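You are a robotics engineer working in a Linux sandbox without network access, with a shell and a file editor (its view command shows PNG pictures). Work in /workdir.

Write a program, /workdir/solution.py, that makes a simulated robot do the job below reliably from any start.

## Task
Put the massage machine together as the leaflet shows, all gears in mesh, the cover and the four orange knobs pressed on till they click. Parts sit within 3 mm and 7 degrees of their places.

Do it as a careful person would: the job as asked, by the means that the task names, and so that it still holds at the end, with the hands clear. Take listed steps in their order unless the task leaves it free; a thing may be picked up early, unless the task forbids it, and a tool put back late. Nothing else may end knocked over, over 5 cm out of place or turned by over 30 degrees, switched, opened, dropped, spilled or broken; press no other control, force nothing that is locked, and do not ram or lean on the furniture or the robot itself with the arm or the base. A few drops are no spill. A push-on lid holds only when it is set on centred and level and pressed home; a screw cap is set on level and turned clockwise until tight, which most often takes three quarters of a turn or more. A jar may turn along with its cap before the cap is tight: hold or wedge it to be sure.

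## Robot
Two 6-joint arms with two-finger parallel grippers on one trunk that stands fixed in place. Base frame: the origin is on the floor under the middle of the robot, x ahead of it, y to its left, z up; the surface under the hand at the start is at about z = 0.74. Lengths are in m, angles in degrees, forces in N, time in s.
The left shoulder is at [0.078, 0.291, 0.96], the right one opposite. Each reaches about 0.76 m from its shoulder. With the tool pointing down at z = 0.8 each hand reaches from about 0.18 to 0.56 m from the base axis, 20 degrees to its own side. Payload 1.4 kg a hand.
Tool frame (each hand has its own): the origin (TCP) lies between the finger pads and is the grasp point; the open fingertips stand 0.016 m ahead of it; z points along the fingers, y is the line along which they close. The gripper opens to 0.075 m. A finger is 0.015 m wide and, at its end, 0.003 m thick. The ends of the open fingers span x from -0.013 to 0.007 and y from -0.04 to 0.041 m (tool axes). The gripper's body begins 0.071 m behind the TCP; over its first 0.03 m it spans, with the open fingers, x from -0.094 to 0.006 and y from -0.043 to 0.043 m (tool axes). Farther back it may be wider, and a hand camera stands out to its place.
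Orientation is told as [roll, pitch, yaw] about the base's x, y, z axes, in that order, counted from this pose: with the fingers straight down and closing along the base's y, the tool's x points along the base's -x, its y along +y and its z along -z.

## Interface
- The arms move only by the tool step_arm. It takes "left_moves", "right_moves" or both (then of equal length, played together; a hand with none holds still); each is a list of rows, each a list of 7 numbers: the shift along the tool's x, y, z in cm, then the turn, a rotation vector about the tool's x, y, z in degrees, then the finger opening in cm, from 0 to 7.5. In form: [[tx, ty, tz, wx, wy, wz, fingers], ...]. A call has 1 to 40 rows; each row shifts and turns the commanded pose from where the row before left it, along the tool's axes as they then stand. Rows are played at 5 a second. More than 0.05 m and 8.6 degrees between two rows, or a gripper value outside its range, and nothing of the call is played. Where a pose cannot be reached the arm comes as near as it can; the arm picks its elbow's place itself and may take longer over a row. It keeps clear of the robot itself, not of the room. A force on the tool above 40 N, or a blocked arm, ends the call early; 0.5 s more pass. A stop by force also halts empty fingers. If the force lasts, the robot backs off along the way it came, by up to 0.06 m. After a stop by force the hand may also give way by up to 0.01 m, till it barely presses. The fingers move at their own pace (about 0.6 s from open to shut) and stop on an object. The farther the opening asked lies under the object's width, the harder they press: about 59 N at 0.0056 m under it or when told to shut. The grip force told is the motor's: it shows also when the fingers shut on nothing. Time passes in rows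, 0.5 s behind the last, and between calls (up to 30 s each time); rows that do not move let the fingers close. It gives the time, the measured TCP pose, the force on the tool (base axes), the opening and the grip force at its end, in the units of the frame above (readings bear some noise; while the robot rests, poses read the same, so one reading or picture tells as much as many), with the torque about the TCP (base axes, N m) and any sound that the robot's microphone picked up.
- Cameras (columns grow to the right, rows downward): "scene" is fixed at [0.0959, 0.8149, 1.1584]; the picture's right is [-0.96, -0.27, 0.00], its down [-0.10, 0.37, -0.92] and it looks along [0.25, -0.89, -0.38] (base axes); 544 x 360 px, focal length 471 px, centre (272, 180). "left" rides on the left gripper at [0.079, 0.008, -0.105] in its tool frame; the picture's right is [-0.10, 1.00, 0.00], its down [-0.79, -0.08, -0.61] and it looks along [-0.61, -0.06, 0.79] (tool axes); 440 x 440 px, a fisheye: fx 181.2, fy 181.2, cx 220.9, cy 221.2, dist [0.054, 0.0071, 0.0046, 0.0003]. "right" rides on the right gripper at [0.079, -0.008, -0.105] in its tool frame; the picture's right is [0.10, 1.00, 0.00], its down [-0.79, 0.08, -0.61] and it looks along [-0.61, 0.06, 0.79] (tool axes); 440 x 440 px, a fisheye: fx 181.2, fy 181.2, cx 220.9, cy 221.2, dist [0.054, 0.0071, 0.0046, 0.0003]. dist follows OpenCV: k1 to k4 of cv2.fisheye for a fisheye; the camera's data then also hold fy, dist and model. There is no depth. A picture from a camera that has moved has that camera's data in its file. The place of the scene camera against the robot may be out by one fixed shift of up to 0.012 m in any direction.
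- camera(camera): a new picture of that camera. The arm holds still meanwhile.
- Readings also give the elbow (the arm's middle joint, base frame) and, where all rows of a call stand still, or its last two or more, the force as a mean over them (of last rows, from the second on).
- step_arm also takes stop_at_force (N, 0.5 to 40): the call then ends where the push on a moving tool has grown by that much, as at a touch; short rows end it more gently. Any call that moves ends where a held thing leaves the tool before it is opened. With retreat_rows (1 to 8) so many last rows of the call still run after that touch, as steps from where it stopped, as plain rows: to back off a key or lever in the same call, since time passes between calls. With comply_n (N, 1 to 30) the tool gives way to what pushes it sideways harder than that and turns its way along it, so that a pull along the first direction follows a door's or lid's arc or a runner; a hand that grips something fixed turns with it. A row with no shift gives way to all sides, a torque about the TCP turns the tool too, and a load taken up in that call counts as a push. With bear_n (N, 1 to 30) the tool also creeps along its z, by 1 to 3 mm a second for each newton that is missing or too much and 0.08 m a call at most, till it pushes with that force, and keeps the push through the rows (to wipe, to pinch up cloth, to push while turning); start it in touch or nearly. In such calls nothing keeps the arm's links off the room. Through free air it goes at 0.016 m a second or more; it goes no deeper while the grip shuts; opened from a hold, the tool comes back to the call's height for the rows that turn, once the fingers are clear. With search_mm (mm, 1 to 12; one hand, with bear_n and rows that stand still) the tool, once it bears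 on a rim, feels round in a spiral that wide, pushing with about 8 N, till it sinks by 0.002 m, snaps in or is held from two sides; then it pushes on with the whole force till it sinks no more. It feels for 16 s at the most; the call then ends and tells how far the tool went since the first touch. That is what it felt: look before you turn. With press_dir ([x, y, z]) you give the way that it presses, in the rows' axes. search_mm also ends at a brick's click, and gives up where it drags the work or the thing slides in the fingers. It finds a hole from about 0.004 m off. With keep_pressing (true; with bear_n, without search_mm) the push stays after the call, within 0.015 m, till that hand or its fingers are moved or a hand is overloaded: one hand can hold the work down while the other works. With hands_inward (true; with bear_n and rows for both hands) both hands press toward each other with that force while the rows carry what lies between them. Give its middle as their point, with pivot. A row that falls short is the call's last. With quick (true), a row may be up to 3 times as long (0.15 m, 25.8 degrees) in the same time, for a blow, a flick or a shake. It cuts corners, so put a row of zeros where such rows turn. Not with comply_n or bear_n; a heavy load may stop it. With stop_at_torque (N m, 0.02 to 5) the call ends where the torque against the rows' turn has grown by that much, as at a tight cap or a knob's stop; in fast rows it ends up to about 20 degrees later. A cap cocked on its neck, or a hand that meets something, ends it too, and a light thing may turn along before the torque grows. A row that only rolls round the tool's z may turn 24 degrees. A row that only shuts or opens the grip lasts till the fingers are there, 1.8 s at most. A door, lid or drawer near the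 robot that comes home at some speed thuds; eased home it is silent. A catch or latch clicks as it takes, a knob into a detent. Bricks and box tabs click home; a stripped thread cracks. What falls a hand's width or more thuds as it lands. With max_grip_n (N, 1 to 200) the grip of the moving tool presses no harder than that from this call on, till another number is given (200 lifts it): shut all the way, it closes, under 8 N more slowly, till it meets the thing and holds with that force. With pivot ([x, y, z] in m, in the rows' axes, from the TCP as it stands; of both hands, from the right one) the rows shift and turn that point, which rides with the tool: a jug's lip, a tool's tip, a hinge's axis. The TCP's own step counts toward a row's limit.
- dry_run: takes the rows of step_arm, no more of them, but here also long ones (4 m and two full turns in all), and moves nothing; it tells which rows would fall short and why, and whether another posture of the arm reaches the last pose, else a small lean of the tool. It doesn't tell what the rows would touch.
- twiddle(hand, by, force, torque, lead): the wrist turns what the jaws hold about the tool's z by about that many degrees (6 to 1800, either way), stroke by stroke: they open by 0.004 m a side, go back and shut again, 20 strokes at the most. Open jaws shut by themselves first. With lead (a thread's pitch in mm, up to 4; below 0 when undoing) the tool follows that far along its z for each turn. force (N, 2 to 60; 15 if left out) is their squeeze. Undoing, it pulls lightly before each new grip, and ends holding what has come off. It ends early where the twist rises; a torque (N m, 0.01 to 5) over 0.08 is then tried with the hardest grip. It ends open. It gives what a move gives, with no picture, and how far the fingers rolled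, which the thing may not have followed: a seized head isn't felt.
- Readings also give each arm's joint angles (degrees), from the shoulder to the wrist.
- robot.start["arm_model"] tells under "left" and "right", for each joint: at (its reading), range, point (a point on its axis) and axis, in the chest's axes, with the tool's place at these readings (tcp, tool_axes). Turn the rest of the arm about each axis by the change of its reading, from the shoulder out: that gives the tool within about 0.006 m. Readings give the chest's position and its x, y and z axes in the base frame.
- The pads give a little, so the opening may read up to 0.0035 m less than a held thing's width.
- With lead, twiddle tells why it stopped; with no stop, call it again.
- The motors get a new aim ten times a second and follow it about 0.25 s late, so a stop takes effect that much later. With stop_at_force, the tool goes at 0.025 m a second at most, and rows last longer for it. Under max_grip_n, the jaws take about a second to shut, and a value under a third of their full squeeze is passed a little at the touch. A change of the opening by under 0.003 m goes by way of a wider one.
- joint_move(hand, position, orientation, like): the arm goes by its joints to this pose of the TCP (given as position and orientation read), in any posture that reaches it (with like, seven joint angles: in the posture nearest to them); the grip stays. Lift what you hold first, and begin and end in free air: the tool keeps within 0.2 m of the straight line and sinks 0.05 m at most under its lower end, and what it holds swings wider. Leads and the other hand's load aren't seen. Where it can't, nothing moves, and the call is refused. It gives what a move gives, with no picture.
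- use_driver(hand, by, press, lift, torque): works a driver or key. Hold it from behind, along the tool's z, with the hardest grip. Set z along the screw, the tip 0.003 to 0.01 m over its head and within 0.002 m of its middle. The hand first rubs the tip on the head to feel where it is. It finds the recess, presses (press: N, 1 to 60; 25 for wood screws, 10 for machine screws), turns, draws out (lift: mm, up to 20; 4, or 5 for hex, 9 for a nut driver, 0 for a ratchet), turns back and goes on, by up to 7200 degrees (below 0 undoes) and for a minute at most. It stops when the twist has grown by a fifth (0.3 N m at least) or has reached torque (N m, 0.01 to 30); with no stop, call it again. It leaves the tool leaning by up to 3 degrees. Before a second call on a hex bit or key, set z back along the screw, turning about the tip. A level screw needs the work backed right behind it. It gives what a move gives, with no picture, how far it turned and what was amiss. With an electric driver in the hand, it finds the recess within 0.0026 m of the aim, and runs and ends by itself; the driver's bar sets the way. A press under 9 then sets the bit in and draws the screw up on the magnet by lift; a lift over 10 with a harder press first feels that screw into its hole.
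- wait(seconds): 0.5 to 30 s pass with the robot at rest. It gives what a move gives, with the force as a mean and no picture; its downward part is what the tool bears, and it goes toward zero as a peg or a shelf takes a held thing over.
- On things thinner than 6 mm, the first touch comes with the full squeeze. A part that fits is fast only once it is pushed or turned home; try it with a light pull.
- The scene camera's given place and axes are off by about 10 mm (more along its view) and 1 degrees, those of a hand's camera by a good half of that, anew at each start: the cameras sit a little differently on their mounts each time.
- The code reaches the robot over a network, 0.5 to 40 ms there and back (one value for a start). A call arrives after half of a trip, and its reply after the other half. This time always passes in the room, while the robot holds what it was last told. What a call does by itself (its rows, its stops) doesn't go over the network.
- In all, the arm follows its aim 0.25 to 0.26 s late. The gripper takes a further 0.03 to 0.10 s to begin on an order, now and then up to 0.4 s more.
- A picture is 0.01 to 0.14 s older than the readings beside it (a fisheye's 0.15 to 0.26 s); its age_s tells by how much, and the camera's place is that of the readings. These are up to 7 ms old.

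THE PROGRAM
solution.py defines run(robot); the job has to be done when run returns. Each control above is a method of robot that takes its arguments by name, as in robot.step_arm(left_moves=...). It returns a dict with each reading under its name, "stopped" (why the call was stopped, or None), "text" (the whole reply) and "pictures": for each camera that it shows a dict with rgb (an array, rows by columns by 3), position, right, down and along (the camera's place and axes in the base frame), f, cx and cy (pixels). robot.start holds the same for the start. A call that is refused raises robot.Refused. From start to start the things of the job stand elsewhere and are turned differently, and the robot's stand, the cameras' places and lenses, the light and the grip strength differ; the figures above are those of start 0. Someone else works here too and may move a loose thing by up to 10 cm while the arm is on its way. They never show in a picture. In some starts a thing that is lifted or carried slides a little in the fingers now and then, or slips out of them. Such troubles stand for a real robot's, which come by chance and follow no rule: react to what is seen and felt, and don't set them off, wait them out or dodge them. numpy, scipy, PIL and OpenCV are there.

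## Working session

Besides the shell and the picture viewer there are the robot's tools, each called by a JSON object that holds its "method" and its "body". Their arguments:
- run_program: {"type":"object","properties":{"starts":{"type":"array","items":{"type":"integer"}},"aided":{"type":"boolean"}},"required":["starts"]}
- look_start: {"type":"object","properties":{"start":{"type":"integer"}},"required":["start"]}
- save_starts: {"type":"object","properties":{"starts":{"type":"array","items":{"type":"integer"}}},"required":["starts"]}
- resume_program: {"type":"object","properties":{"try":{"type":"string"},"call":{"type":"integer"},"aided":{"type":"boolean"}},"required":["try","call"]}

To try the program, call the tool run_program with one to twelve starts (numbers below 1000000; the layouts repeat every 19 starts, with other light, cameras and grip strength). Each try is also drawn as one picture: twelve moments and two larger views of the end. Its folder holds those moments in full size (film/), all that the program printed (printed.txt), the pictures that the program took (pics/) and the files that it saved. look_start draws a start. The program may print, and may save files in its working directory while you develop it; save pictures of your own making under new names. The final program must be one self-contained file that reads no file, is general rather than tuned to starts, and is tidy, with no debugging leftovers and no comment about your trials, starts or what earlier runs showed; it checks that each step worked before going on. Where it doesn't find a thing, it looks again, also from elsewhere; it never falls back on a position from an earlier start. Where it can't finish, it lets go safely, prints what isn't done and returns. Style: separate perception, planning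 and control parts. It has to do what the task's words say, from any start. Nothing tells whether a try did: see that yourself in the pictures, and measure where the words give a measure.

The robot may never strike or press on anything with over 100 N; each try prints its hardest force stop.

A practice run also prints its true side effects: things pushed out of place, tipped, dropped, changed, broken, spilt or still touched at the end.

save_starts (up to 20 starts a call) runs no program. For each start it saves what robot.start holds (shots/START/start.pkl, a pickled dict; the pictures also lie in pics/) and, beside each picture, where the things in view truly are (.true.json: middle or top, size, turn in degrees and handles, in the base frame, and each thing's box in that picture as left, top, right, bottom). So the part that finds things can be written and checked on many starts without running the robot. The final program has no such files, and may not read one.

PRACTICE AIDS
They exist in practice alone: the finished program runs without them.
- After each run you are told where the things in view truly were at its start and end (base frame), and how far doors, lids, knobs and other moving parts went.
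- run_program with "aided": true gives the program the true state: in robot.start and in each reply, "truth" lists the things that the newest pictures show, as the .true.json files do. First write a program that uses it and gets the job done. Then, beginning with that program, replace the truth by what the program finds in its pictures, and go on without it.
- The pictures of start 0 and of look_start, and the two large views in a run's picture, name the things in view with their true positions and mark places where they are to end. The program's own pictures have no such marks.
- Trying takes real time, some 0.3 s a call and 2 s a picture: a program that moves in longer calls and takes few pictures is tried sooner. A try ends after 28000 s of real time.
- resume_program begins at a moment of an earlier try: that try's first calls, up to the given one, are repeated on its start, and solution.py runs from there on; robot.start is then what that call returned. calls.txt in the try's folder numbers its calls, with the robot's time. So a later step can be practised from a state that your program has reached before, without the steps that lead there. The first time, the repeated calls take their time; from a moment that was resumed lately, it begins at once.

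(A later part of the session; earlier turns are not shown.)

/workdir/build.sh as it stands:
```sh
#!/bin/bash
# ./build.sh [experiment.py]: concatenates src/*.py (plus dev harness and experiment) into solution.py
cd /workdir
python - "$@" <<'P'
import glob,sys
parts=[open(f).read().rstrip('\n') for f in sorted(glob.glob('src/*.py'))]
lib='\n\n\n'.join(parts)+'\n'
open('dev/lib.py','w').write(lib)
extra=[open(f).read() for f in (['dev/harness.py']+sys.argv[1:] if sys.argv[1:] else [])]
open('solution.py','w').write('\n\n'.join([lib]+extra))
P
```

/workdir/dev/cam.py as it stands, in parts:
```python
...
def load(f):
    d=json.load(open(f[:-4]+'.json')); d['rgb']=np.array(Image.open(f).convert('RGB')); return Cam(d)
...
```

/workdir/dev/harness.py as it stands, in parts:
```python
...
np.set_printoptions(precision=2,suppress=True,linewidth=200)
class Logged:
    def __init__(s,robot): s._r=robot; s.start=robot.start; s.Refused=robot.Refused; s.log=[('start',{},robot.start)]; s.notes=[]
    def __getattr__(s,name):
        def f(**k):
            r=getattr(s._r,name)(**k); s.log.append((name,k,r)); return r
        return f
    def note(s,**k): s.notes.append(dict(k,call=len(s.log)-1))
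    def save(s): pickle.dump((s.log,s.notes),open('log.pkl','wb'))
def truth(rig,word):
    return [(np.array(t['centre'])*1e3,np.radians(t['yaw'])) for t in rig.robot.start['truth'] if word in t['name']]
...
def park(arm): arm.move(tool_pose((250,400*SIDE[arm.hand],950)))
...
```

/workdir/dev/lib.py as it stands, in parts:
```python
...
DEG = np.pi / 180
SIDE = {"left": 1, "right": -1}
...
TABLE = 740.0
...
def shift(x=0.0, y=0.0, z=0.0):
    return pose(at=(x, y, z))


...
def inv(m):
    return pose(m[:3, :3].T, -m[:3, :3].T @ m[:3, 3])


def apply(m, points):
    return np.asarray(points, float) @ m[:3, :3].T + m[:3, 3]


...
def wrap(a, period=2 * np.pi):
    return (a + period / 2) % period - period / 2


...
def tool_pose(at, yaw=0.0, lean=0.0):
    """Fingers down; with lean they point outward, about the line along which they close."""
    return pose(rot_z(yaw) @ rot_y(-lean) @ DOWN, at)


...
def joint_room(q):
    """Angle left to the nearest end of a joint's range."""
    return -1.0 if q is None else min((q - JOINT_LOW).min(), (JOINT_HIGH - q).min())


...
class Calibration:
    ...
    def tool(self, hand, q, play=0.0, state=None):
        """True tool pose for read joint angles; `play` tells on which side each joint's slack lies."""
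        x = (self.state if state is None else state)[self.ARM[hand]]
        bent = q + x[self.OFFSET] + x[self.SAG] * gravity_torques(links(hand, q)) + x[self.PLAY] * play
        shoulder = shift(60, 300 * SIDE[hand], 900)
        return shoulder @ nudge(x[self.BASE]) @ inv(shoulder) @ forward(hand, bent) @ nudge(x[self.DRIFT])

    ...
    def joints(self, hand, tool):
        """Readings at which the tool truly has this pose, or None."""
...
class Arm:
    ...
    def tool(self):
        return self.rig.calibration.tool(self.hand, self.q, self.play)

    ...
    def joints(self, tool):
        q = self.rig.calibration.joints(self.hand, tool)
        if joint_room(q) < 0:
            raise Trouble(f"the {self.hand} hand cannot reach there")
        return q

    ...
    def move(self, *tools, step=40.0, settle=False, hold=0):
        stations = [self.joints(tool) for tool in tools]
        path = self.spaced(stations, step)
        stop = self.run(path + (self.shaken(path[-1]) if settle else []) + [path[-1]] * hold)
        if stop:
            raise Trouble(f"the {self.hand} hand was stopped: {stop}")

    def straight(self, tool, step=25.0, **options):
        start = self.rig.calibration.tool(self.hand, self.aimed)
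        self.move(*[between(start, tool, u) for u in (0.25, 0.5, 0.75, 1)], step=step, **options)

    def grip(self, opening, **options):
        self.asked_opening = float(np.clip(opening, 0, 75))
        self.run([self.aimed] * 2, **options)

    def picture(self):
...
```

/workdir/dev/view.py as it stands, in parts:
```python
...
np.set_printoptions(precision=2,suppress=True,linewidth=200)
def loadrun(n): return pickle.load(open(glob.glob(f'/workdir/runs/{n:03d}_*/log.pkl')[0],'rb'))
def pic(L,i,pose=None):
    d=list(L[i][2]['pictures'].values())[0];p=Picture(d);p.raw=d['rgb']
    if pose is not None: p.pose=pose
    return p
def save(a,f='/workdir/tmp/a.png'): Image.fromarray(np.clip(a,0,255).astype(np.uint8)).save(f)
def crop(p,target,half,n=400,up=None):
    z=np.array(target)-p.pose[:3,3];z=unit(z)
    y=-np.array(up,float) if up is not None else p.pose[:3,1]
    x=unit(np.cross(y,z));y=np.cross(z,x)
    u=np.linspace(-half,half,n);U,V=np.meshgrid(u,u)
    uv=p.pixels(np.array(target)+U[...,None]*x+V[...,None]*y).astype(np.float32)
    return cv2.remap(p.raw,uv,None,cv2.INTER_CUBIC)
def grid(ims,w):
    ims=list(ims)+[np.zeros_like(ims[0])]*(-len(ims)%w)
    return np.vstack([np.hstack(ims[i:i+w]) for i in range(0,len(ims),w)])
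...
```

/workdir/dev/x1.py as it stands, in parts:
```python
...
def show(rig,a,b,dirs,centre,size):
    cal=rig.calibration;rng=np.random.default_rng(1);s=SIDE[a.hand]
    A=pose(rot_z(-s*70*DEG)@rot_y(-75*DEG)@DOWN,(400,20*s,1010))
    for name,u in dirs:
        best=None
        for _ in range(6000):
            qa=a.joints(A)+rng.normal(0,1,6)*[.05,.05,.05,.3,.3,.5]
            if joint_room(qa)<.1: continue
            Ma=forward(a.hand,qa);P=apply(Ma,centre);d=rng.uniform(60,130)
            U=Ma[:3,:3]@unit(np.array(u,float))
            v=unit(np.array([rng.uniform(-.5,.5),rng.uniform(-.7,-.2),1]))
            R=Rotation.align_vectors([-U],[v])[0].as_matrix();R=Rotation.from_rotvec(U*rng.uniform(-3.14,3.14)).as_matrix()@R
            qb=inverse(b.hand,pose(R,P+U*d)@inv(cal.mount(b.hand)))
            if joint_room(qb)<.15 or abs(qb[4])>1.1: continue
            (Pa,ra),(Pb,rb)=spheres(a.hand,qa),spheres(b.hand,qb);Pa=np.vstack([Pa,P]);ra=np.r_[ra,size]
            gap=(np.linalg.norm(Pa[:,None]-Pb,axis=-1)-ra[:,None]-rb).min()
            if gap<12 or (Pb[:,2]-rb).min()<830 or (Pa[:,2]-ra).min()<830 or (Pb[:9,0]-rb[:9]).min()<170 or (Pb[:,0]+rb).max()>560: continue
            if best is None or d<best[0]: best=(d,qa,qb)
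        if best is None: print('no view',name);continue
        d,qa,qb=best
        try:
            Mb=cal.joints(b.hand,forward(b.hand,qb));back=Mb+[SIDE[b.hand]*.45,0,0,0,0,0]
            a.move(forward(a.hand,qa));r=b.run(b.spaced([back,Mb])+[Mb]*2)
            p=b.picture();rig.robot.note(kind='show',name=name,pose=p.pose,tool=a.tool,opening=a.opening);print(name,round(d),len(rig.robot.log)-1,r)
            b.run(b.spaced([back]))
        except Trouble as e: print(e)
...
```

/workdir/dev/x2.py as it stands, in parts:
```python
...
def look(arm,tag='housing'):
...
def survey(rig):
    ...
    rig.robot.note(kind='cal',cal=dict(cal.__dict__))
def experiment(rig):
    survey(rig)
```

```bash
ls /workdir/runs; cd /workdir; cat runs/010*/printed.txt runs/017*/printed.txt
```

```text
002_start3
003_start0
004_start3
005_start3
006_start4
007_start1
008_start1
009_start3
010_start0
010_start1
010_start2
010_start3
010_start4
010_start5
010_start6
010_start7
010_start8
010_start9
wide left 0.82 357 0.91
right housing 0.75 372 0.92 [-22.09  -4.27   7.75   1.67   2.37   3.6 ]
left housing 0.81 404 0.91 [ 0.28 -1.98  1.52 -0.17 -0.54 -0.13]
left housing 0.81 250 0.9 [-1.53 -0.26 -0.03  0.21  0.36  0.35]
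left housing 0.77 288 0.86 [ 0.13  2.14 -1.18  0.43  0.64 -0.02]
left housing 0.76 112 0.52 [ 0.12  1.86  0.38  0.1  -0.09  0.25]
left housing 0.71 208 0.86 [-1.75  0.71  2.31 -0.23 -0.29 -0.16]
left housing 0.78 371 0.94 [ 2.07 -0.96  0.73  0.15 -0.11 -0.28]
right housing 0.73 389 0.93 [-0.22  1.13 -3.47  0.07  0.33  0.08]
right housing 0.74 206 0.8 [-0.74  1.26  0.46  0.47  0.43 -0.25]
right housing 0.75 397 0.88 [ 7.44 -1.89 -8.27  0.56 -1.29 -0.22]
right housing 0.73 179 0.92 [-0.41  2.87 -0.22  0.3   0.06  0.19]
right housing 0.71 211 0.84 [-0.77  1.13  2.71  0.25 -0.33 -0.26]
right housing 0.77 382 0.91 [-1.83 -2.92  0.39 -0.6   0.01 -0.  ]
wide left 0.7 312 0.72
right housing 0.72 255 0.71 [  6.18  -4.28 -15.12  -2.21   0.17  -1.16]
left housing 0.78 322 0.95 [ 3.95 -6.28  3.98 -0.26 -0.31  0.19]
left housing 0.73 273 0.87 [-1.28 -0.29  1.98  0.08 -0.15  0.17]
left housing 0.7 320 0.86 [ 0.54  0.3  -5.53 -0.46  0.24  0.52]
left housing 0.64 110 0.48 [ 1.01  3.62  0.08  0.52 -0.06  0.18]
wide left 0.27 351 0.18
left housing 0.65 270 0.89 [ 1.46  3.38  2.42  0.28 -0.33  0.25]
left housing 0.72 380 0.96 [ 4.8  -0.68  2.11  0.01 -0.68 -0.3 ]
right housing 0.79 337 0.94 [-7.12 -3.81 14.47 -1.05 -0.52  0.3 ]
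right housing 0.73 200 0.85 [-0.53  3.83  0.58  0.29  0.81 -0.13]
right housing 0.64 388 0.79 [-4.05  2.93 -2.4   0.28 -0.4  -0.27]
right housing 0.65 109 0.28 [ 1.79  0.82 -1.91  0.11 -0.12  0.07]
wide right 0.37 292 0.11
right housing 0.72 349 0.94 [ 2.95 -0.65 -0.48 -0.26 -0.46  0.06]
right housing 0.78 352 0.95 [-1.97 -3.45 -0.49 -0.28  0.53  0.29]
wide left 0.76 328 0.83
right housing 0.65 326 0.74 [-11.07   5.76   5.79   2.23   1.69   0.07]
left housing 0.73 329 0.86 [-1.57 -2.5   8.18 -0.6  -0.07 -0.07]
left housing 0.73 261 0.74 [-1.72  0.76 -1.68 -0.03 -0.21  0.3 ]
left housing 0.63 397 0.79 [-3.38 -2.56 -4.66 -0.08  0.82  0.34]
left housing 0.64 159 0.89 [ 0.15  3.71 -1.76  0.49  0.01  0.32]
left housing 0.67 361 0.93 [-0.82 -0.48  1.52 -0.32 -0.27  0.2 ]
left housing 0.71 303 0.88 [ 1.49 -1.09  1.14  0.23 -0.2  -0.27]
right housing 0.69 355 0.91 [-1.56 -1.79 -1.74 -0.48 -0.78  0.03]
right housing 0.72 224 0.87 [-0.47  1.34 -0.26  0.63  0.37  0.02]
right housing 0.69 283 0.78 [ 0.13  0.1  -3.78  0.01 -0.33 -0.07]
right housing 0.43 74 0.0 [ 0.26  6.27  0.23  0.74 -0.09 -0.21]
wide right 0.22 355 0.29
right housing 0.61 248 0.91 [ 0.33  2.98  2.59 -0.02 -0.56 -0.31]
right housing 0.68 375 0.94 [-2.86 -3.06  0.51 -0.1   0.4   0.09]
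wide left 0.68 359 0.8
right housing 0.77 360 0.86 [15.34 -3.97 -7.67 -3.   -1.85 -0.32]
left housing 0.73 404 0.96 [ 4.51 -1.38 -2.36  1.02 -1.06 -0.07]
left housing 0.72 262 0.83 [-4.01 -4.37  3.42  0.54 -0.28  0.14]
left housing 0.62 229 0.71 [ 9.32  2.69  2.41  0.11 -0.32 -0.02]
left housing 0.62 107 0.42 [-0.92  0.5   1.18 -0.04 -0.03  0.  ]
wide left 0.17 351 0.21
left housing 0.66 205 0.94 [-1.   -0.36  1.84  0.09  0.21  0.04]
left housing 0.75 316 0.97 [ 0.64 -1.5   0.55 -0.03  0.48 -0.12]
right housing 0.74 380 0.94 [ 0.3  -1.14  1.29 -0.03  0.41  0.01]
right housing 0.66 184 0.81 [-5.23  2.05 -0.76  0.61  0.63 -0.02]
right housing 0.63 397 0.71 [-5.87  1.61 -4.44  0.78 -0.43 -0.31]
right housing 0.74 195 0.83 [ 2.65  1.42 -1.73  0.17 -0.21  0.24]
right housing 0.65 217 0.91 [ 1.1  -0.64  1.04  0.18 -0.08 -0.06]
right housing 0.75 385 0.96 [ 0.02 -3.87  0.13 -0.24  0.26  0.4 ]
wide left 0.67 365 0.77
right housing 0.73 337 0.75 [  3.4  -20.58  -3.2   -2.1    0.39  -3.03]
left housing 0.71 359 0.95 [ 3.15 -5.14  4.08 -0.03 -0.17 -0.13]
left housing 0.75 239 0.91 [ 0.08  0.71 -1.1  -0.12  0.12  0.03]
left housing 0.61 336 0.8 [-3.07  2.36 -2.66  0.69  0.6   0.22]
left housing 0.5 131 0.68 [-1.71  0.95 -0.65 -0.13  0.14  0.42]
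wide left 0.26 337 0.2
left housing 0.68 222 0.94 [-2.38  3.    3.44 -0.25  0.09  0.33]
left housing 0.68 381 0.96 [ 0.69 -2.63  2.28 -0.03  0.05 -0.21]
right housing 0.74 347 0.9 [-0.29 -2.8   0.97 -0.86 -0.36  0.13]
right housing 0.71 210 0.83 [ 0.55  2.48 -1.08  0.78  0.57 -0.12]
right housing 0.71 397 0.76 [-1.32  2.64 -4.29  0.85 -0.27 -0.27]
right housing 0.68 140 0.92 [ 1.19 -0.19 -1.87  0.08  0.18  0.27]
right housing 0.66 264 0.9 [ 0.43 -0.28  1.55 -0.04 -0.07 -0.13]
right housing 0.74 359 0.95 [-0.17 -4.54 -1.85 -0.64  0.11  0.5 ]
wide left 0.71 371 0.81
right housing 0.76 350 0.89 [ 0.64 -6.   -2.75  1.61 -1.25 -0.11]
left housing 0.72 404 0.96 [ 4.92 -6.27  3.14  0.57 -0.78  0.07]
left housing 0.75 262 0.83 [ 0.72  0.35  1.27  0.23 -0.25  0.16]
left housing 0.67 291 0.82 [-2.23  0.62 -4.12  0.23  0.58  0.21]
left housing 0.65 117 0.56 [-0.85  2.63 -0.44  0.34  0.04  0.07]
wide left 0.35 221 0.2
left housing 0.68 208 0.92 [-0.9   3.18  1.1   0.75  0.43  0.38]
left housing 0.72 351 0.95 [ 1.13 -1.09  0.76 -0.17  0.04 -0.17]
right housing 0.78 385 0.97 [ 0.4  -1.04  0.61  0.17  0.12  0.11]
right housing 0.69 193 0.83 [-1.34 -0.23 -0.32  0.63  0.12 -0.06]
right housing 0.72 397 0.81 [-5.73  1.73 -1.01  0.08 -0.13 -0.46]
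right housing 0.87 166 0.96 [ 2.91  1.74 -1.4   0.29 -0.12  0.23]
right housing 0.76 202 0.92 [ 0.56 -0.24  1.3   0.19  0.03 -0.09]
right housing 0.79 366 0.96 [-2.66 -3.27  0.24 -0.09  0.75  0.17]
wide left 0.69 327 0.7
right housing 0.64 308 0.5 [-6.52 10.35 -2.67  1.65  0.93  2.37]
left housing 0.76 342 0.87 [ 0.26 -4.59  3.29 -0.66  0.14  0.04]
left housing 0.68 219 0.77 [-0.3   0.03  1.59  0.61 -0.74  0.35]
left housing 0.62 396 0.65 [-1.99 -1.61 -3.43 -0.01  0.66  0.55]
left housing 0.69 148 0.89 [-0.63  2.36 -0.21  0.32 -0.05  0.22]
left housing 0.71 378 0.92 [-0.47  1.01  2.73  0.03 -0.69 -0.13]
left housing 0.74 354 0.92 [ 1.27 -4.07 -0.26 -0.38 -0.24 -0.34]
right housing 0.76 321 0.91 [-5.54 -5.88  4.61 -0.85 -1.74 -0.31]
right housing 0.74 274 0.89 [ 0.74  4.08  1.59  1.04  0.23 -0.2 ]
right housing 0.66 304 0.8 [-1.73 -0.48 -3.4  -0.23 -0.36 -0.03]
right housing 0.56 77 0.0 [0.2  0.79 0.03 0.12 0.02 0.14]
wide right 0.23 294 0.26
right housing 0.64 259 0.85 [ 0.5   0.14  2.22 -0.3  -0.62 -0.17]
right housing 0.76 368 0.9 [-2.45 -1.74  0.47 -0.22  0.24  0.16]
wide left 0.67 363 0.67
right housing 0.72 348 0.7 [-17.29 -25.32  -1.4    0.61   1.26  -1.36]
left housing 0.65 232 0.65 [-8.42 -8.14 16.2   0.26 -0.92  0.22]
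left housing 0.75 235 0.81 [ 0.08 -1.03 -1.94 -0.06 -0.03  0.03]
left housing 0.6 373 0.68 [-0.43  1.35  1.08 -0.03 -0.12  0.11]
left housing 0.63 335 0.87 [-2.3   2.62  0.87  0.3   0.23  0.21]
left housing 0.71 379 0.89 [-1.8   0.06  1.35 -0.17 -0.05  0.03]
left housing 0.68 284 0.91 [ 1.51 -3.19  0.46 -0.08 -0.05 -0.42]
right housing 0.77 404 0.98 [ 1.62 -2.36  0.67 -0.44  0.08  0.09]
right housing 0.8 343 0.93 [ 1.48  2.24  0.61  0.62  0.23 -0.14]
right housing 0.64 96 0.35 [-0.29  0.56  0.33  0.18 -0.04 -0.03]
wide right 0.32 311 0.35
right housing 0.72 54 0.0 [ 1.73  2.39 -0.68  0.41 -0.66 -0.1 ]
wide right 0.23 360 0.26
right housing 0.68 211 0.89 [ 1.64  0.14  1.27 -0.17 -0.17 -0.11]
right housing 0.79 372 0.96 [-3.18 -2.5   0.46 -0.02  0.51  0.17]
wide left 0.77 359 0.87
right housing 0.24 376 0.18 [30.31 21.05  3.5   4.12 -4.75  2.92]
wide right 0.67 387 0.57
left housing 0.77 348 0.96 [ 4.26 -0.16  2.89  0.37 -0.06  0.22]
left housing 0.75 181 0.79 [ 5.46 -2.06 -1.68 -0.01  0.64 -0.17]
left housing 0.71 397 0.79 [ 3.58  2.29 -0.79  0.26  0.44  0.38]
left housing 0.59 190 0.88 [ 2.07  2.37 -1.15  0.31  0.14  0.1 ]
left housing 0.66 211 0.93 [-1.2  -1.11  1.04  0.41 -0.13 -0.32]
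left housing 0.7 370 0.93 [ 0.29 -3.97  0.4   0.08  0.01 -0.28]
right housing 0.27 404 0.25 [ -6.25 -15.66  -0.78  -3.     2.53  -0.17]
wide right 0.67 404 0.96
right housing 0.75 238 0.79 [-0.49  1.79  3.23  0.09  0.41  0.03]
right housing 0.66 250 0.85 [1.53 1.67 2.27 0.2  0.36 0.53]
right housing 0.66 103 0.28 [-0.29 -0.1   0.86 -0.11  0.04 -0.1 ]
wide right 0.25 348 0.27
right housing 0.66 221 0.9 [-1.66  0.55  1.79  0.24 -0.09 -0.17]
right housing 0.67 378 0.94 [-2.39 -2.48  0.11 -0.07 -0.06  0.08]
wide left 0.52 356 0.33
wide right 0.52 237 0.38
left housing 0.66 282 0.69 [  5.52 -16.62  -8.66  -2.32  -0.6   -1.45]
left housing 0.55 226 0.49 [-3.17 -0.27  3.95 -0.36  0.2   0.22]
left housing 0.56 397 0.6 [ 0.28 -0.55 -1.09 -0.48  0.31  0.64]
left housing 0.65 295 0.83 [ 0.64  6.59  0.02  0.81 -0.07  0.11]
left housing 0.72 370 0.89 [-0.9  -3.81  0.28 -0.31 -0.17 -0.12]
left housing 0.67 315 0.83 [ 2.04 -3.83 -0.16 -0.13 -0.17 -0.34]
right housing 0.68 376 0.88 [ 0.67 -2.85  5.28 -0.7   0.09  0.19]
right housing 0.71 257 0.82 [ 1.56 -0.55  0.29  0.08 -0.01  0.06]
right housing 0.68 269 0.8 [-3.2   0.87 -1.55  0.08  0.3  -0.  ]
right housing 0.62 79 0.0 [ 0.58  0.75  0.24  0.15 -0.19 -0.17]
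wide right 0.17 298 0.15
right housing 0.67 294 0.94 [ 0.46  1.8   0.53  0.63  0.05 -0.12]
right housing 0.67 379 0.97 [-2.42 -4.81 -1.32 -0.3   0.42  0.26]cat: 'runs/017*/printed.txt': No such file or directory
```

```bash
cd /workdir
python - <<'E'
s=open('dev/harness.py').read()
s=s.replace("class Logged:","import builtins\ndef print(*a,**k):\n    with open('dev.txt','a') as f: builtins.print(*a,**k,file=f)\nclass Logged:")
open('dev/harness.py','w').write(s)
s=open('dev/view.py').read()
s=s.replace("def loadrun(n): return pickle.load(open(glob.glob(f'/workdir/runs/{n:03d}_*/log.pkl')[0],'rb'))","def loadrun(n,s='*'): return pickle.load(open(glob.glob(f'/workdir/runs/{n:03d}_start{s}/log.pkl')[0],'rb'))")
open('dev/view.py','w').write(s)
E
./build.sh dev/x2.py
```

```text
(no output)
```

{"method": "run_program", "body": {"starts": [10,11,12,13,14,15,16,17,18]}}

```text
start 10: the program ran to its end; ended at 38 s after 29 calls; force stops 0; side effects: none; picture: runs/011_start10/film.png
truly, at the start (base frame, m): machine housing middle [0.411, -0.01, 0.765], turned -90.0 degrees; gear motor middle [0.553, 0.002, 0.76], turned -104.0 degrees; battery pack middle [0.541, -0.241, 0.757], turned -22.0 degrees; idler gear middle [0.434, 0.274, 0.75], turned 170.0 degrees; drive gear middle [0.591, 0.273, 0.761], turned 75.0 degrees; kneading disc middle [0.431, 0.179, 0.751], turned -94.0 degrees; idler gear middle [0.49, -0.171, 0.75], turned 59.0 degrees; drive gear middle [0.596, -0.086, 0.761], turned -72.0 degrees; kneading disc middle [0.312, 0.213, 0.751], turned -172.0 degrees; massage knob middle [0.593, 0.197, 0.753], turned 128.0 degrees; massage knob middle [0.296, 0.06, 0.753], turned 34.0 degrees; massage knob middle [0.292, -0.043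, 0.753], turned 85.0 degrees; massage knob middle [0.281, -0.118, 0.753], turned 74.0 degrees; machine cover middle [0.347, -0.296, 0.752], turned 174.0 degrees
truly, at the end (base frame, m): machine housing middle [0.411, -0.01, 0.765], turned -90.0 degrees; gear motor middle [0.553, 0.002, 0.76], turned -104.0 degrees; battery pack middle [0.541, -0.241, 0.757], turned -22.0 degrees; idler gear middle [0.434, 0.274, 0.75], turned 170.0 degrees; drive gear middle [0.591, 0.273, 0.761], turned 75.0 degrees; kneading disc middle [0.431, 0.179, 0.751], turned -94.0 degrees; idler gear middle [0.49, -0.171, 0.75], turned 59.0 degrees; drive gear middle [0.596, -0.086, 0.761], turned -72.0 degrees; kneading disc middle [0.312, 0.213, 0.751], turned -172.0 degrees; massage knob middle [0.593, 0.197, 0.753], turned 128.0 degrees; massage knob middle [0.296, 0.06, 0.753], turned 34.0 degrees; massage knob middle [0.292, -0.043, 0.753], turned 85.0 degrees; massage knob middle [0.281, -0.118, 0.753], turned 74.0 degrees; machine cover middle [0.347, -0.296, 0.752], turned 174.0 degrees; green plug middle [0.509, -0.674, 0.748], turned 1.0 degrees

start 11: the program ran to its end; ended at 37 s after 29 calls; force stops 0; side effects: none; picture: runs/011_start11/film.png
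truly, at the start (base frame, m): machine housing middle [0.454, -0.046, 0.765], turned -90.0 degrees; gear motor middle [0.588, -0.023, 0.76], turned -39.0 degrees; battery pack middle [0.723, -0.332, 0.757], turned 137.0 degrees; idler gear middle [0.59, 0.192, 0.75], turned -105.0 degrees; drive gear middle [0.615, 0.108, 0.761], turned -29.0 degrees; kneading disc middle [0.479, 0.175, 0.751], turned -101.0 degrees; idler gear middle [0.619, -0.3, 0.75], turned -91.0 degrees; drive gear middle [0.635, -0.114, 0.761], turned -78.0 degrees; kneading disc middle [0.37, 0.125, 0.751], turned -90.0 degrees; massage knob middle [0.33, 0.018, 0.753], turned 69.0 degrees; massage knob middle [0.317, -0.058, 0.753], turned 122.0 degrees; massage knob middle [0.372, 0.201, 0.753], turned 88.0 degrees; massage knob middle [0.335, -0.13, 0.753], turned 145.0 degrees; machine cover middle [0.46, -0.278, 0.752], turned 9.0 degrees
truly, at the end (base frame, m): machine housing middle [0.454, -0.046, 0.765], turned -90.0 degrees; gear motor middle [0.588, -0.023, 0.76], turned -39.0 degrees; idler gear middle [0.59, 0.192, 0.75], turned -105.0 degrees; drive gear middle [0.615, 0.108, 0.761], turned -29.0 degrees; kneading disc middle [0.479, 0.175, 0.751], turned -101.0 degrees; idler gear middle [0.619, -0.3, 0.75], turned -91.0 degrees; drive gear middle [0.635, -0.114, 0.761], turned -78.0 degrees; kneading disc middle [0.37, 0.125, 0.751], turned -90.0 degrees; massage knob middle [0.33, 0.018, 0.753], turned 69.0 degrees; massage knob middle [0.317, -0.058, 0.753], turned 122.0 degrees; massage knob middle [0.372, 0.201, 0.753], turned 88.0 degrees; massage knob middle [0.335, -0.13, 0.753], turned 145.0 degrees; machine cover middle [0.46, -0.278, 0.752], turned 9.0 degrees

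start 12: the program ran to its end; ended at 40 s after 29 calls; force stops 0; side effects: none; picture: runs/011_start12/film.png
truly, at the start (base frame, m): machine housing middle [0.367, -0.024, 0.765], turned -94.0 degrees; gear motor middle [0.553, 0.021, 0.76], turned 173.0 degrees; battery pack middle [0.495, -0.13, 0.757], turned -163.0 degrees; idler gear middle [0.55, 0.106, 0.75], turned 120.0 degrees; drive gear middle [0.488, 0.292, 0.761], turned -159.0 degrees; kneading disc middle [0.382, 0.176, 0.751], turned -95.0 degrees; idler gear middle [0.491, -0.198, 0.75], turned 143.0 degrees; drive gear middle [0.644, -0.268, 0.761], turned -59.0 degrees; kneading disc middle [0.251, 0.182, 0.751], turned -92.0 degrees; massage knob middle [0.394, 0.261, 0.753], turned 55.0 degrees; massage knob middle [0.525, 0.171, 0.753], turned -96.0 degrees; massage knob middle [0.222, -0.021, 0.753], turned 101.0 degrees; massage knob middle [0.224, -0.178, 0.753], turned 31.0 degrees; machine cover middle [0.347, -0.289, 0.752], turned 92.0 degrees; machine leaflet middle [0.697, 0.015, 0.873], turned -91.0 degrees
truly, at the end (base frame, m): machine housing middle [0.367, -0.024, 0.765], turned -94.0 degrees; gear motor middle [0.553, 0.021, 0.76], turned 173.0 degrees; battery pack middle [0.495, -0.13, 0.757], turned -163.0 degrees; idler gear middle [0.55, 0.106, 0.75], turned 120.0 degrees; drive gear middle [0.488, 0.292, 0.761], turned -159.0 degrees; kneading disc middle [0.382, 0.176, 0.751], turned -95.0 degrees; idler gear middle [0.491, -0.198, 0.75], turned 143.0 degrees; drive gear middle [0.644, -0.268, 0.761], turned -59.0 degrees; kneading disc middle [0.251, 0.182, 0.751], turned -92.0 degrees; massage knob middle [0.394, 0.261, 0.753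], turned 55.0 degrees; massage knob middle [0.525, 0.171, 0.753], turned -96.0 degrees; massage knob middle [0.222, -0.021, 0.753], turned 101.0 degrees; massage knob middle [0.224, -0.178, 0.753], turned 31.0 degrees; machine cover middle [0.347, -0.289, 0.752], turned 92.0 degrees; green plug middle [0.459, -0.674, 0.748], turned 1.0 degrees; black plug middle [0.543, -0.676, 0.748], turned 1.0 degrees

start 13: the program ran to its end; ended at 38 s after 29 calls; force stops 0; side effects: none; picture: runs/011_start13/film.png
truly, at the start (base frame, m): machine housing middle [0.361, -0.01, 0.765], turned -90.0 degrees; gear motor middle [0.545, 0.192, 0.76], turned 43.0 degrees; battery pack middle [0.494, -0.338, 0.757], turned -88.0 degrees; idler gear middle [0.498, -0.071, 0.75], turned 83.0 degrees; drive gear middle [0.509, 0.093, 0.761], turned -95.0 degrees; kneading disc middle [0.42, 0.329, 0.751], turned 179.0 degrees; idler gear middle [0.595, -0.289, 0.75], turned 113.0 degrees; drive gear middle [0.508, -0.163, 0.761], turned -35.0 degrees; kneading disc middle [0.257, 0.177, 0.751], turned -89.0 degrees; massage knob middle [0.339, 0.301, 0.753], turned -147.0 degrees; massage knob middle [0.382, 0.15, 0.753], turned -13.0 degrees; massage knob middle [0.226, -0.018, 0.753], turned -35.0 degrees; massage knob middle [0.248, -0.086, 0.753], turned 96.0 degrees; machine cover middle [0.324, -0.217, 0.752], turned -2.0 degrees; machine leaflet middle [0.697, 0.056, 0.873], turned -89.0 degrees
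truly, at the end (base frame, m): machine housing middle [0.361, -0.01, 0.765], turned -90.0 degrees; gear motor middle [0.545, 0.192, 0.76], turned 43.0 degrees; battery pack middle [0.494, -0.338, 0.757], turned -88.0 degrees; idler gear middle [0.498, -0.071, 0.75], turned 83.0 degrees; drive gear middle [0.509, 0.093, 0.761], turned -95.0 degrees; kneading disc middle [0.42, 0.329, 0.751], turned 179.0 degrees; idler gear middle [0.595, -0.289, 0.75], turned 113.0 degrees; drive gear middle [0.508, -0.163, 0.761], turned -35.0 degrees; kneading disc middle [0.257, 0.177, 0.751], turned -89.0 degrees; massage knob middle [0.339, 0.301, 0.753], turned -147.0 degrees; massage knob middle [0.382, 0.15, 0.753], turned -13.0 degrees; massage knob middle [0.226, -0.018, 0.753], turned -35.0 degrees; massage knob middle [0.248, -0.086, 0.753], turned 96.0 degrees; machine cover middle [0.324, -0.217, 0.752], turned -2.0 degrees; green plug middle [0.459, -0.674, 0.748], turned 1.0 degrees; black plug middle [0.543, -0.676, 0.748], turned 1.0 degrees

start 14: the program ran to its end; ended at 39 s after 29 calls; force stops 0; side effects: none; picture: runs/011_start14/film.png
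truly, at the start (base frame, m): machine housing middle [0.405, 0.078, 0.765], turned -90.0 degrees; gear motor middle [0.518, 0.092, 0.76], turned -108.0 degrees; battery pack middle [0.574, -0.128, 0.757], turned 83.0 degrees; idler gear middle [0.585, 0.072, 0.75], turned -58.0 degrees; drive gear middle [0.578, 0.201, 0.761], turned -91.0 degrees; kneading disc middle [0.484, 0.303, 0.751], turned -178.0 degrees; idler gear middle [0.629, -0.219, 0.75], turned -59.0 degrees; drive gear middle [0.564, -0.019, 0.761], turned 174.0 degrees; kneading disc middle [0.407, 0.439, 0.751], turned 173.0 degrees; massage knob middle [0.333, 0.321, 0.753], turned 57.0 degrees; massage knob middle [0.277, 0.204, 0.753], turned -166.0 degrees; massage knob middle [0.28, 0.113, 0.753], turned 117.0 degrees; massage knob middle [0.276, 0.028, 0.753], turned 103.0 degrees; machine cover middle [0.37, -0.147, 0.752], turned -3.0 degrees
truly, at the end (base frame, m): machine housing middle [0.405, 0.078, 0.765], turned -90.0 degrees; gear motor middle [0.518, 0.092, 0.76], turned -108.0 degrees; battery pack middle [0.574, -0.128, 0.757], turned 83.0 degrees; idler gear middle [0.585, 0.072, 0.75], turned -58.0 degrees; drive gear middle [0.578, 0.201, 0.761], turned -91.0 degrees; kneading disc middle [0.484, 0.303, 0.751], turned -178.0 degrees; idler gear middle [0.629, -0.219, 0.75], turned -59.0 degrees; drive gear middle [0.564, -0.019, 0.761], turned 174.0 degrees; kneading disc middle [0.407, 0.439, 0.751], turned 173.0 degrees; massage knob middle [0.333, 0.321, 0.753], turned 57.0 degrees; massage knob middle [0.277, 0.204, 0.753], turned -166.0 degrees; massage knob middle [0.28, 0.113, 0.753], turned 117.0 degrees; massage knob middle [0.276, 0.028, 0.753], turned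 103.0 degrees; machine cover middle [0.37, -0.147, 0.752], turned -3.0 degrees; green plug middle [0.509, -0.574, 0.748], turned 1.0 degrees; black plug middle [0.593, -0.576, 0.748], turned 1.0 degrees

start 15: the program ran to its end; ended at 39 s after 29 calls; force stops 0; side effects: none; picture: runs/011_start15/film.png
truly, at the start (base frame, m): machine housing middle [0.461, -0.06, 0.765], turned -90.0 degrees; gear motor middle [0.591, -0.043, 0.76], turned 170.0 degrees; battery pack middle [0.58, -0.231, 0.757], turned -159.0 degrees; idler gear middle [0.519, 0.119, 0.75], turned 52.0 degrees; drive gear middle [0.636, 0.246, 0.761], turned -31.0 degrees; kneading disc middle [0.485, 0.243, 0.751], turned -52.0 degrees; idler gear middle [0.654, -0.216, 0.75], turned 161.0 degrees; drive gear middle [0.594, -0.141, 0.761], turned -89.0 degrees; kneading disc middle [0.355, 0.207, 0.751], turned 82.0 degrees; massage knob middle [0.32, 0.095, 0.753], turned -126.0 degrees; massage knob middle [0.429, 0.099, 0.753], turned -145.0 degrees; massage knob middle [0.339, 0.0, 0.753], turned 105.0 degrees; massage knob middle [0.329, -0.091, 0.753], turned 88.0 degrees; machine cover middle [0.415, -0.318, 0.752], turned 101.0 degrees
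truly, at the end (base frame, m): machine housing middle [0.461, -0.06, 0.765], turned -90.0 degrees; gear motor middle [0.591, -0.043, 0.76], turned 170.0 degrees; battery pack middle [0.58, -0.231, 0.757], turned -159.0 degrees; idler gear middle [0.519, 0.119, 0.75], turned 52.0 degrees; drive gear middle [0.636, 0.246, 0.761], turned -31.0 degrees; kneading disc middle [0.485, 0.243, 0.751], turned -52.0 degrees; idler gear middle [0.654, -0.216, 0.75], turned 161.0 degrees; drive gear middle [0.594, -0.141, 0.761], turned -89.0 degrees; kneading disc middle [0.355, 0.207, 0.751], turned 82.0 degrees; massage knob middle [0.32, 0.095, 0.753], turned -126.0 degrees; massage knob middle [0.429, 0.099, 0.753], turned -145.0 degrees; massage knob middle [0.339, 0.0, 0.753], turned 105.0 degrees; massage knob middle [0.329, -0.091, 0.753], turned 88.0 degrees; machine cover middle [0.415, -0.318, 0.752], turned 101.0 degrees

start 16: the program ran to its end; ended at 38 s after 29 calls; force stops 0; side effects: none; picture: runs/011_start16/film.png
truly, at the start (base frame, m): machine housing middle [0.411, 0.04, 0.765], turned -90.0 degrees; gear motor middle [0.536, 0.139, 0.76], turned 176.0 degrees; battery pack middle [0.541, -0.297, 0.757], turned -73.0 degrees; idler gear middle [0.494, 0.375, 0.75], turned -165.0 degrees; drive gear middle [0.56, -0.045, 0.761], turned 42.0 degrees; kneading disc middle [0.441, 0.261, 0.751], turned -94.0 degrees; idler gear middle [0.607, -0.179, 0.75], turned 37.0 degrees; drive gear middle [0.702, -0.226, 0.761], turned -135.0 degrees; kneading disc middle [0.32, 0.28, 0.751], turned 32.0 degrees; massage knob middle [0.286, 0.14, 0.753], turned 94.0 degrees; massage knob middle [0.276, 0.076, 0.753], turned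 -10.0 degrees; massage knob middle [0.285, 0.006, 0.753], turned 101.0 degrees; massage knob middle [0.29, -0.046, 0.753], turned 109.0 degrees; machine cover middle [0.384, -0.173, 0.752], turned -2.0 degrees; green plug middle [0.509, -0.624, 0.748], turned 1.0 degrees; black plug middle [0.593, -0.626, 0.748], turned 1.0 degrees
truly, at the end (base frame, m): machine housing middle [0.411, 0.04, 0.765], turned -90.0 degrees; gear motor middle [0.536, 0.139, 0.76], turned 176.0 degrees; battery pack middle [0.541, -0.297, 0.757], turned -73.0 degrees; idler gear middle [0.494, 0.375, 0.75], turned -165.0 degrees; drive gear middle [0.56, -0.045, 0.761], turned 42.0 degrees; kneading disc middle [0.441, 0.261, 0.751], turned -94.0 degrees; idler gear middle [0.607, -0.179, 0.75], turned 37.0 degrees; drive gear middle [0.702, -0.226, 0.761], turned -135.0 degrees; kneading disc middle [0.32, 0.28, 0.751], turned 32.0 degrees; massage knob middle [0.286, 0.14, 0.753], turned 94.0 degrees; massage knob middle [0.276, 0.076, 0.753], turned -10.0 degrees; massage knob middle [0.285, 0.006, 0.753], turned 101.0 degrees; massage knob middle [0.29, -0.046, 0.753], turned 109.0 degrees; machine cover middle [0.384, -0.173, 0.752], turned -2.0 degrees; green plug middle [0.509, -0.624, 0.748], turned 1.0 degrees

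start 17: the program ran to its end; ended at 38 s after 29 calls; force stops 0; side effects: none; picture: runs/011_start17/film.png
truly, at the start (base frame, m): machine housing middle [0.468, -0.119, 0.765], turned -89.0 degrees; gear motor middle [0.614, 0.069, 0.76], turned -159.0 degrees; battery pack middle [0.638, -0.268, 0.757], turned -31.0 degrees; idler gear middle [0.55, 0.148, 0.75], turned 29.0 degrees; drive gear middle [0.62, -0.014, 0.761], turned 122.0 degrees; kneading disc middle [0.443, 0.213, 0.751], turned 3.0 degrees; idler gear middle [0.621, -0.399, 0.75], turned -90.0 degrees; drive gear middle [0.614, -0.108, 0.761], turned -90.0 degrees; kneading disc middle [0.38, 0.092, 0.751], turned 163.0 degrees; massage knob middle [0.517, 0.063, 0.753], turned -44.0 degrees; massage knob middle [0.341, -0.01, 0.753], turned -43.0 degrees; massage knob middle [0.328, -0.089, 0.753], turned 74.0 degrees; massage knob middle [0.325, -0.144, 0.753], turned 86.0 degrees; machine cover middle [0.44, -0.336, 0.752], turned 6.0 degrees
truly, at the end (base frame, m): machine housing middle [0.468, -0.119, 0.765], turned -89.0 degrees; gear motor middle [0.614, 0.069, 0.76], turned -159.0 degrees; battery pack middle [0.638, -0.268, 0.757], turned -31.0 degrees; idler gear middle [0.55, 0.148, 0.75], turned 29.0 degrees; drive gear middle [0.62, -0.014, 0.761], turned 122.0 degrees; kneading disc middle [0.443, 0.213, 0.751], turned 3.0 degrees; idler gear middle [0.621, -0.399, 0.75], turned -90.0 degrees; drive gear middle [0.614, -0.108, 0.761], turned -90.0 degrees; kneading disc middle [0.38, 0.092, 0.751], turned 163.0 degrees; massage knob middle [0.517, 0.063, 0.753], turned -44.0 degrees; massage knob middle [0.341, -0.01, 0.753], turned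 -43.0 degrees; massage knob middle [0.328, -0.089, 0.753], turned 74.0 degrees; massage knob middle [0.325, -0.144, 0.753], turned 86.0 degrees; machine cover middle [0.44, -0.336, 0.752], turned 6.0 degrees

start 18: the program ran to its end; ended at 39 s after 29 calls; force stops 0; side effects: none; picture: runs/011_start18/film.png
truly, at the start (base frame, m): machine housing middle [0.314, -0.068, 0.765], turned 93.0 degrees; gear motor middle [0.486, -0.006, 0.76], turned -153.0 degrees; battery pack middle [0.489, -0.242, 0.757], turned -84.0 degrees; idler gear middle [0.467, 0.267, 0.75], turned -20.0 degrees; drive gear middle [0.46, 0.139, 0.761], turned 100.0 degrees; kneading disc middle [0.271, 0.135, 0.751], turned 72.0 degrees; idler gear middle [0.477, -0.31, 0.75], turned 46.0 degrees; drive gear middle [0.458, -0.114, 0.761], turned -68.0 degrees; kneading disc middle [0.221, 0.312, 0.751], turned 76.0 degrees; massage knob middle [0.378, 0.257, 0.753], turned 94.0 degrees; massage knob middle [0.174, -0.057, 0.753], turned 94.0 degrees; massage knob middle [0.183, -0.191, 0.753], turned -65.0 degrees; massage knob middle [0.369, 0.113, 0.753], turned 171.0 degrees; machine cover middle [0.298, -0.328, 0.752], turned -5.0 degrees; machine leaflet middle [0.652, -0.034, 0.873], turned -87.0 degrees
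truly, at the end (base frame, m): machine housing middle [0.314, -0.068, 0.765], turned 93.0 degrees; gear motor middle [0.486, -0.006, 0.76], turned -153.0 degrees; battery pack middle [0.489, -0.242, 0.757], turned -84.0 degrees; idler gear middle [0.467, 0.267, 0.75], turned -20.0 degrees; drive gear middle [0.46, 0.139, 0.761], turned 100.0 degrees; kneading disc middle [0.271, 0.135, 0.751], turned 72.0 degrees; idler gear middle [0.477, -0.31, 0.75], turned 46.0 degrees; drive gear middle [0.458, -0.114, 0.761], turned -68.0 degrees; kneading disc middle [0.221, 0.312, 0.751], turned 76.0 degrees; massage knob middle [0.378, 0.257, 0.753], turned 94.0 degrees; massage knob middle [0.174, -0.057, 0.753], turned 94.0 degrees; massage knob middle [0.183, -0.191, 0.753], turned -65.0 degrees; massage knob middle [0.369, 0.113, 0.753], turned 171.0 degrees; machine cover middle [0.298, -0.328, 0.752], turned -5.0 degrees; green plug middle [0.409, -0.674, 0.748], turned 1.0 degrees; black plug middle [0.493, -0.676, 0.748], turned 1.0 degrees
```

```bash
cd /workdir && python - <<'E'
a=open('dev/x2.py').read();a=a[:a.index('def experiment')]
b=open('dev/x1.py').read();b=b[:b.index('def experiment')].replace("rng.uniform(60,130)","rng.uniform(60,130)+(size>50)*60").replace("-.7,-.2","-.5,-.2").replace("(Pa[:,2]-ra).min()<830","(Pa[:,2]-ra).min()<850")
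open('dev/x3.py','w').write(a+b+'''
def experiment(rig):
    cal=rig.calibration;survey(rig);rng=np.random.default_rng(3)
    H=cal.housing;off=H[:3,3]-truth(rig,'housing')[0][0];off[2]=0
    def place(word,h): 
        c,yaw=sorted(truth(rig,word),key=lambda t:np.hypot(t[0][0]-380,t[0][1]-250*SIDE[h]))[0];return c+off,yaw
    a=rig.arms['left']
    for word in ('motor','idler','drive','disc','knob','housing','battery','cover'):
        if word=='battery': park(a);a=rig.arms['right']
        h=a.hand;c,yaw=place(word,h);az=np.arctan2(c[1]-300*SIDE[h],c[0]-60);k=0
        for t in range(400):
            g=az+rng.uniform(-1.6,1.6);lean=[0,0,0,20,20,35,35,35][k]*DEG
            d=rng.uniform(0,80) if k<3 else rng.uniform(-25,10)
            z={'housing':75,'drive':65,'motor':62,'cover':75}.get(word,55)+(k==0)*40
            M=tool_pose((c[0]+d*np.cos(g),c[1]+d*np.sin(g),TABLE+z),g,lean)
            C=apply(M,[(87,0,-115),(0,0,16),(-94,0,-70)]);Ch=apply(inv(H),C)
            if joint_room(cal.joints(h,M))<.1 or C[0,0]<230 or C[1,0]>530 or C[2,0]>590 or np.any((np.abs(Ch[:,0])<155)&(np.abs(Ch[:,1])<120)&(Ch[:,2]<[85,60,70])&(word!='housing')): continue
            up=a.tool.copy();up[2,3]=max(up[2,3],860);M2=M.copy();M2[2,3]=860
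            try:
                a.move(up,M2,M,hold=2);look(a,'view '+word);rig.robot.notes[-1]['at']=(c,yaw)
            except Trouble as e: print(e)
            k+=1
            if k==8: break
        up=a.tool.copy();up[2,3]=870;a.move(up)
    park(a)
    for word,h,z,w,centre,size in (('motor','left',30,40,(0,0,28),25),('cover','right',12,50,(0,0,22),60)):
        a=rig.arms[h];b=rig.arms['left' if h=='right' else 'right'];c,yaw=place(word,h);az=np.arctan2(c[1]-300*SIDE[h],c[0]-60)
        g=az+wrap(yaw+np.pi/2-az,np.pi) if word=='cover' else az
        G=tool_pose((c[0],c[1],TABLE+z+16),g)
        try:
            a.asked_opening=w;a.move(shift(z=90)@G,shift(z=35)@G,settle=True);look(a,'pre '+word)
            a.straight(shift(z=1)@G,step=15,settle=True);a.grip(0);look(a,'shut '+word);print('width',a.opening)
            a.straight(shift(z=130)@G,hold=2);look(a,'held '+word)
            if word=='motor': show(rig,a,b,[(word+' under',(0,0,1)),(word+' oblique',(1,0,.8)),(word+' side',(1,0,0.2))],centre,size);park(b)
            else:
                for lean,zz in ((0,1060),(25,1060),(50,1030)):
                    a.move(shift(z=160)@G,tool_pose((360,-130,zz),80*DEG,lean*DEG),hold=2)
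                    b.move(tool_pose((380,130,990),-90*DEG,75*DEG),hold=2);p=b.picture();rig.robot.note(kind='show',name='cover',pose=p.pose,tool=a.tool)
                park(b)
            a.move(shift(z=160)@G);a.straight(shift(z=15)@G,settle=True);a.straight(shift(z=-8)@G,step=8,hold=2)
            a.grip(w);a.straight(shift(z=110)@G);park(a)
        except Trouble as e: print(e)
''')
E
./build.sh dev/x3.py
```

```text
(no output)
```

{"method": "run_program", "body": {"starts": [1,10], "aided": true}}

```text
start 1: the program ran to its end; ended at 260 s after 150 calls; force stops 0; side effects: km cover is still touched; picture: runs/012_start1/film.png
truly, at the start (base frame, m): machine housing middle [0.455, 0.02, 0.765], turned -90.0 degrees; gear motor middle [0.435, 0.348, 0.76], turned -136.0 degrees; battery pack middle [0.603, -0.156, 0.757], turned -115.0 degrees; idler gear middle [0.575, 0.36, 0.75], turned -84.0 degrees; drive gear middle [0.588, 0.143, 0.761], turned -94.0 degrees; kneading disc middle [0.519, 0.254, 0.751], turned -87.0 degrees; idler gear middle [0.654, -0.265, 0.75], turned -45.0 degrees; drive gear middle [0.587, -0.024, 0.761], turned -91.0 degrees; kneading disc middle [0.405, 0.221, 0.751], turned -99.0 degrees; massage knob middle [0.324, 0.098, 0.753], turned -166.0 degrees; massage knob middle [0.581, 0.073, 0.753], turned 4.0 degrees; massage knob middle [0.309, 0.043, 0.753], turned 154.0 degrees; massage knob middle [0.331, -0.05, 0.753], turned 100.0 degrees; machine cover middle [0.432, -0.221, 0.752], turned 166.0 degrees
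truly, at the end (base frame, m): machine housing middle [0.455, 0.02, 0.765], turned -90.0 degrees; gear motor middle [0.426, 0.334, 0.76], turned -73.0 degrees; battery pack middle [0.603, -0.156, 0.757], turned -115.0 degrees; idler gear middle [0.575, 0.36, 0.75], turned -84.0 degrees; drive gear middle [0.588, 0.143, 0.761], turned -94.0 degrees; kneading disc middle [0.519, 0.254, 0.751], turned -87.0 degrees; idler gear middle [0.654, -0.265, 0.75], turned -45.0 degrees; drive gear middle [0.587, -0.024, 0.761], turned -91.0 degrees; kneading disc middle [0.405, 0.221, 0.751], turned -99.0 degrees; massage knob middle [0.324, 0.098, 0.753], turned -166.0 degrees; massage knob middle [0.581, 0.073, 0.753], turned 4.0 degrees; massage knob middle [0.309, 0.043, 0.753], turned 154.0 degrees; massage knob middle [0.331, -0.05, 0.753], turned 100.0 degrees; machine cover middle [0.425, -0.22, 0.863], turned 165.0 degrees

start 10: the program ran to its end; ended at 199 s after 126 calls; force stops 0; side effects: km cover is still touched; picture: runs/012_start10/film.png
truly, at the start (base frame, m): machine housing middle [0.411, -0.01, 0.765], turned -90.0 degrees; gear motor middle [0.553, 0.002, 0.76], turned -104.0 degrees; battery pack middle [0.541, -0.241, 0.757], turned -22.0 degrees; idler gear middle [0.434, 0.274, 0.75], turned 170.0 degrees; drive gear middle [0.591, 0.273, 0.761], turned 75.0 degrees; kneading disc middle [0.431, 0.179, 0.751], turned -94.0 degrees; idler gear middle [0.49, -0.171, 0.75], turned 59.0 degrees; drive gear middle [0.596, -0.086, 0.761], turned -72.0 degrees; kneading disc middle [0.312, 0.213, 0.751], turned -172.0 degrees; massage knob middle [0.593, 0.197, 0.753], turned 128.0 degrees; massage knob middle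 [0.296, 0.06, 0.753], turned 34.0 degrees; massage knob middle [0.292, -0.043, 0.753], turned 85.0 degrees; massage knob middle [0.281, -0.118, 0.753], turned 74.0 degrees; machine cover middle [0.347, -0.296, 0.752], turned 174.0 degrees
truly, at the end (base frame, m): machine housing middle [0.411, -0.01, 0.765], turned -90.0 degrees; gear motor middle [0.553, 0.002, 0.76], turned -104.0 degrees; battery pack middle [0.541, -0.241, 0.757], turned -22.0 degrees; drive gear middle [0.591, 0.273, 0.761], turned 75.0 degrees; kneading disc middle [0.431, 0.179, 0.751], turned -94.0 degrees; idler gear middle [0.49, -0.171, 0.75], turned 59.0 degrees; drive gear middle [0.596, -0.086, 0.761], turned -72.0 degrees; kneading disc middle [0.312, 0.213, 0.751], turned -172.0 degrees; massage knob middle [0.593, 0.197, 0.753], turned 128.0 degrees; massage knob middle [0.296, 0.06, 0.753], turned 34.0 degrees; massage knob middle [0.292, -0.043, 0.753], turned 85.0 degrees; massage knob middle [0.281, -0.118, 0.753], turned 74.0 degrees; machine cover middle [0.348, -0.296, 0.873], turned 174.0 degrees
```

```bash
cd /workdir; grep -v -E "housing|wide" runs/012_start1/dev.txt runs/012_start10/dev.txt | cut -c1-200; cat > tmp/v3.py <<'E'
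import sys;sys.path.insert(0,'dev')
from view import *
L,N=loadrun(12,1)
ims=[]
for n in N:
    if n['kind']=='show' and 'motor' in n['name']:
        p=pic(L,n['call'],n['pose']);ims.append(crop(p,apply(n['tool'],(0,0,26)),36,400)*1.3)
for w,k,half in (('motor',(5,),35),('housing',(3,5,6,7),75),('cover',(6,7),90),('battery',(6,),40),('disc',(6,),50)):
    V=[n for n in N if n['kind']=='view '+w]
    for i in k:
        if i<len(V): n=V[i];p=pic(L,n['call'],n['pose']);ims.append(crop(p,n['at'][0],half,400,up=(0,0,1))*1.3)
save(grid(ims,4))
E
python tmp/v3.py
```

```text
runs/012_start1/dev.txt:the left hand cannot reach there
runs/012_start1/dev.txt:width 0.0
runs/012_start1/dev.txt:motor under 88 127 None
runs/012_start1/dev.txt:motor oblique 61 131 None
runs/012_start1/dev.txt:motor side 68 135 None
runs/012_start1/dev.txt:width 21.5
runs/012_start1/dev.txt:the right hand cannot reach there
runs/012_start10/dev.txt:the left hand was stopped: out of reach
runs/012_start10/dev.txt:the left hand cannot reach there
runs/012_start10/dev.txt:width 21.4
runs/012_start10/dev.txt:the right hand cannot reach there
```

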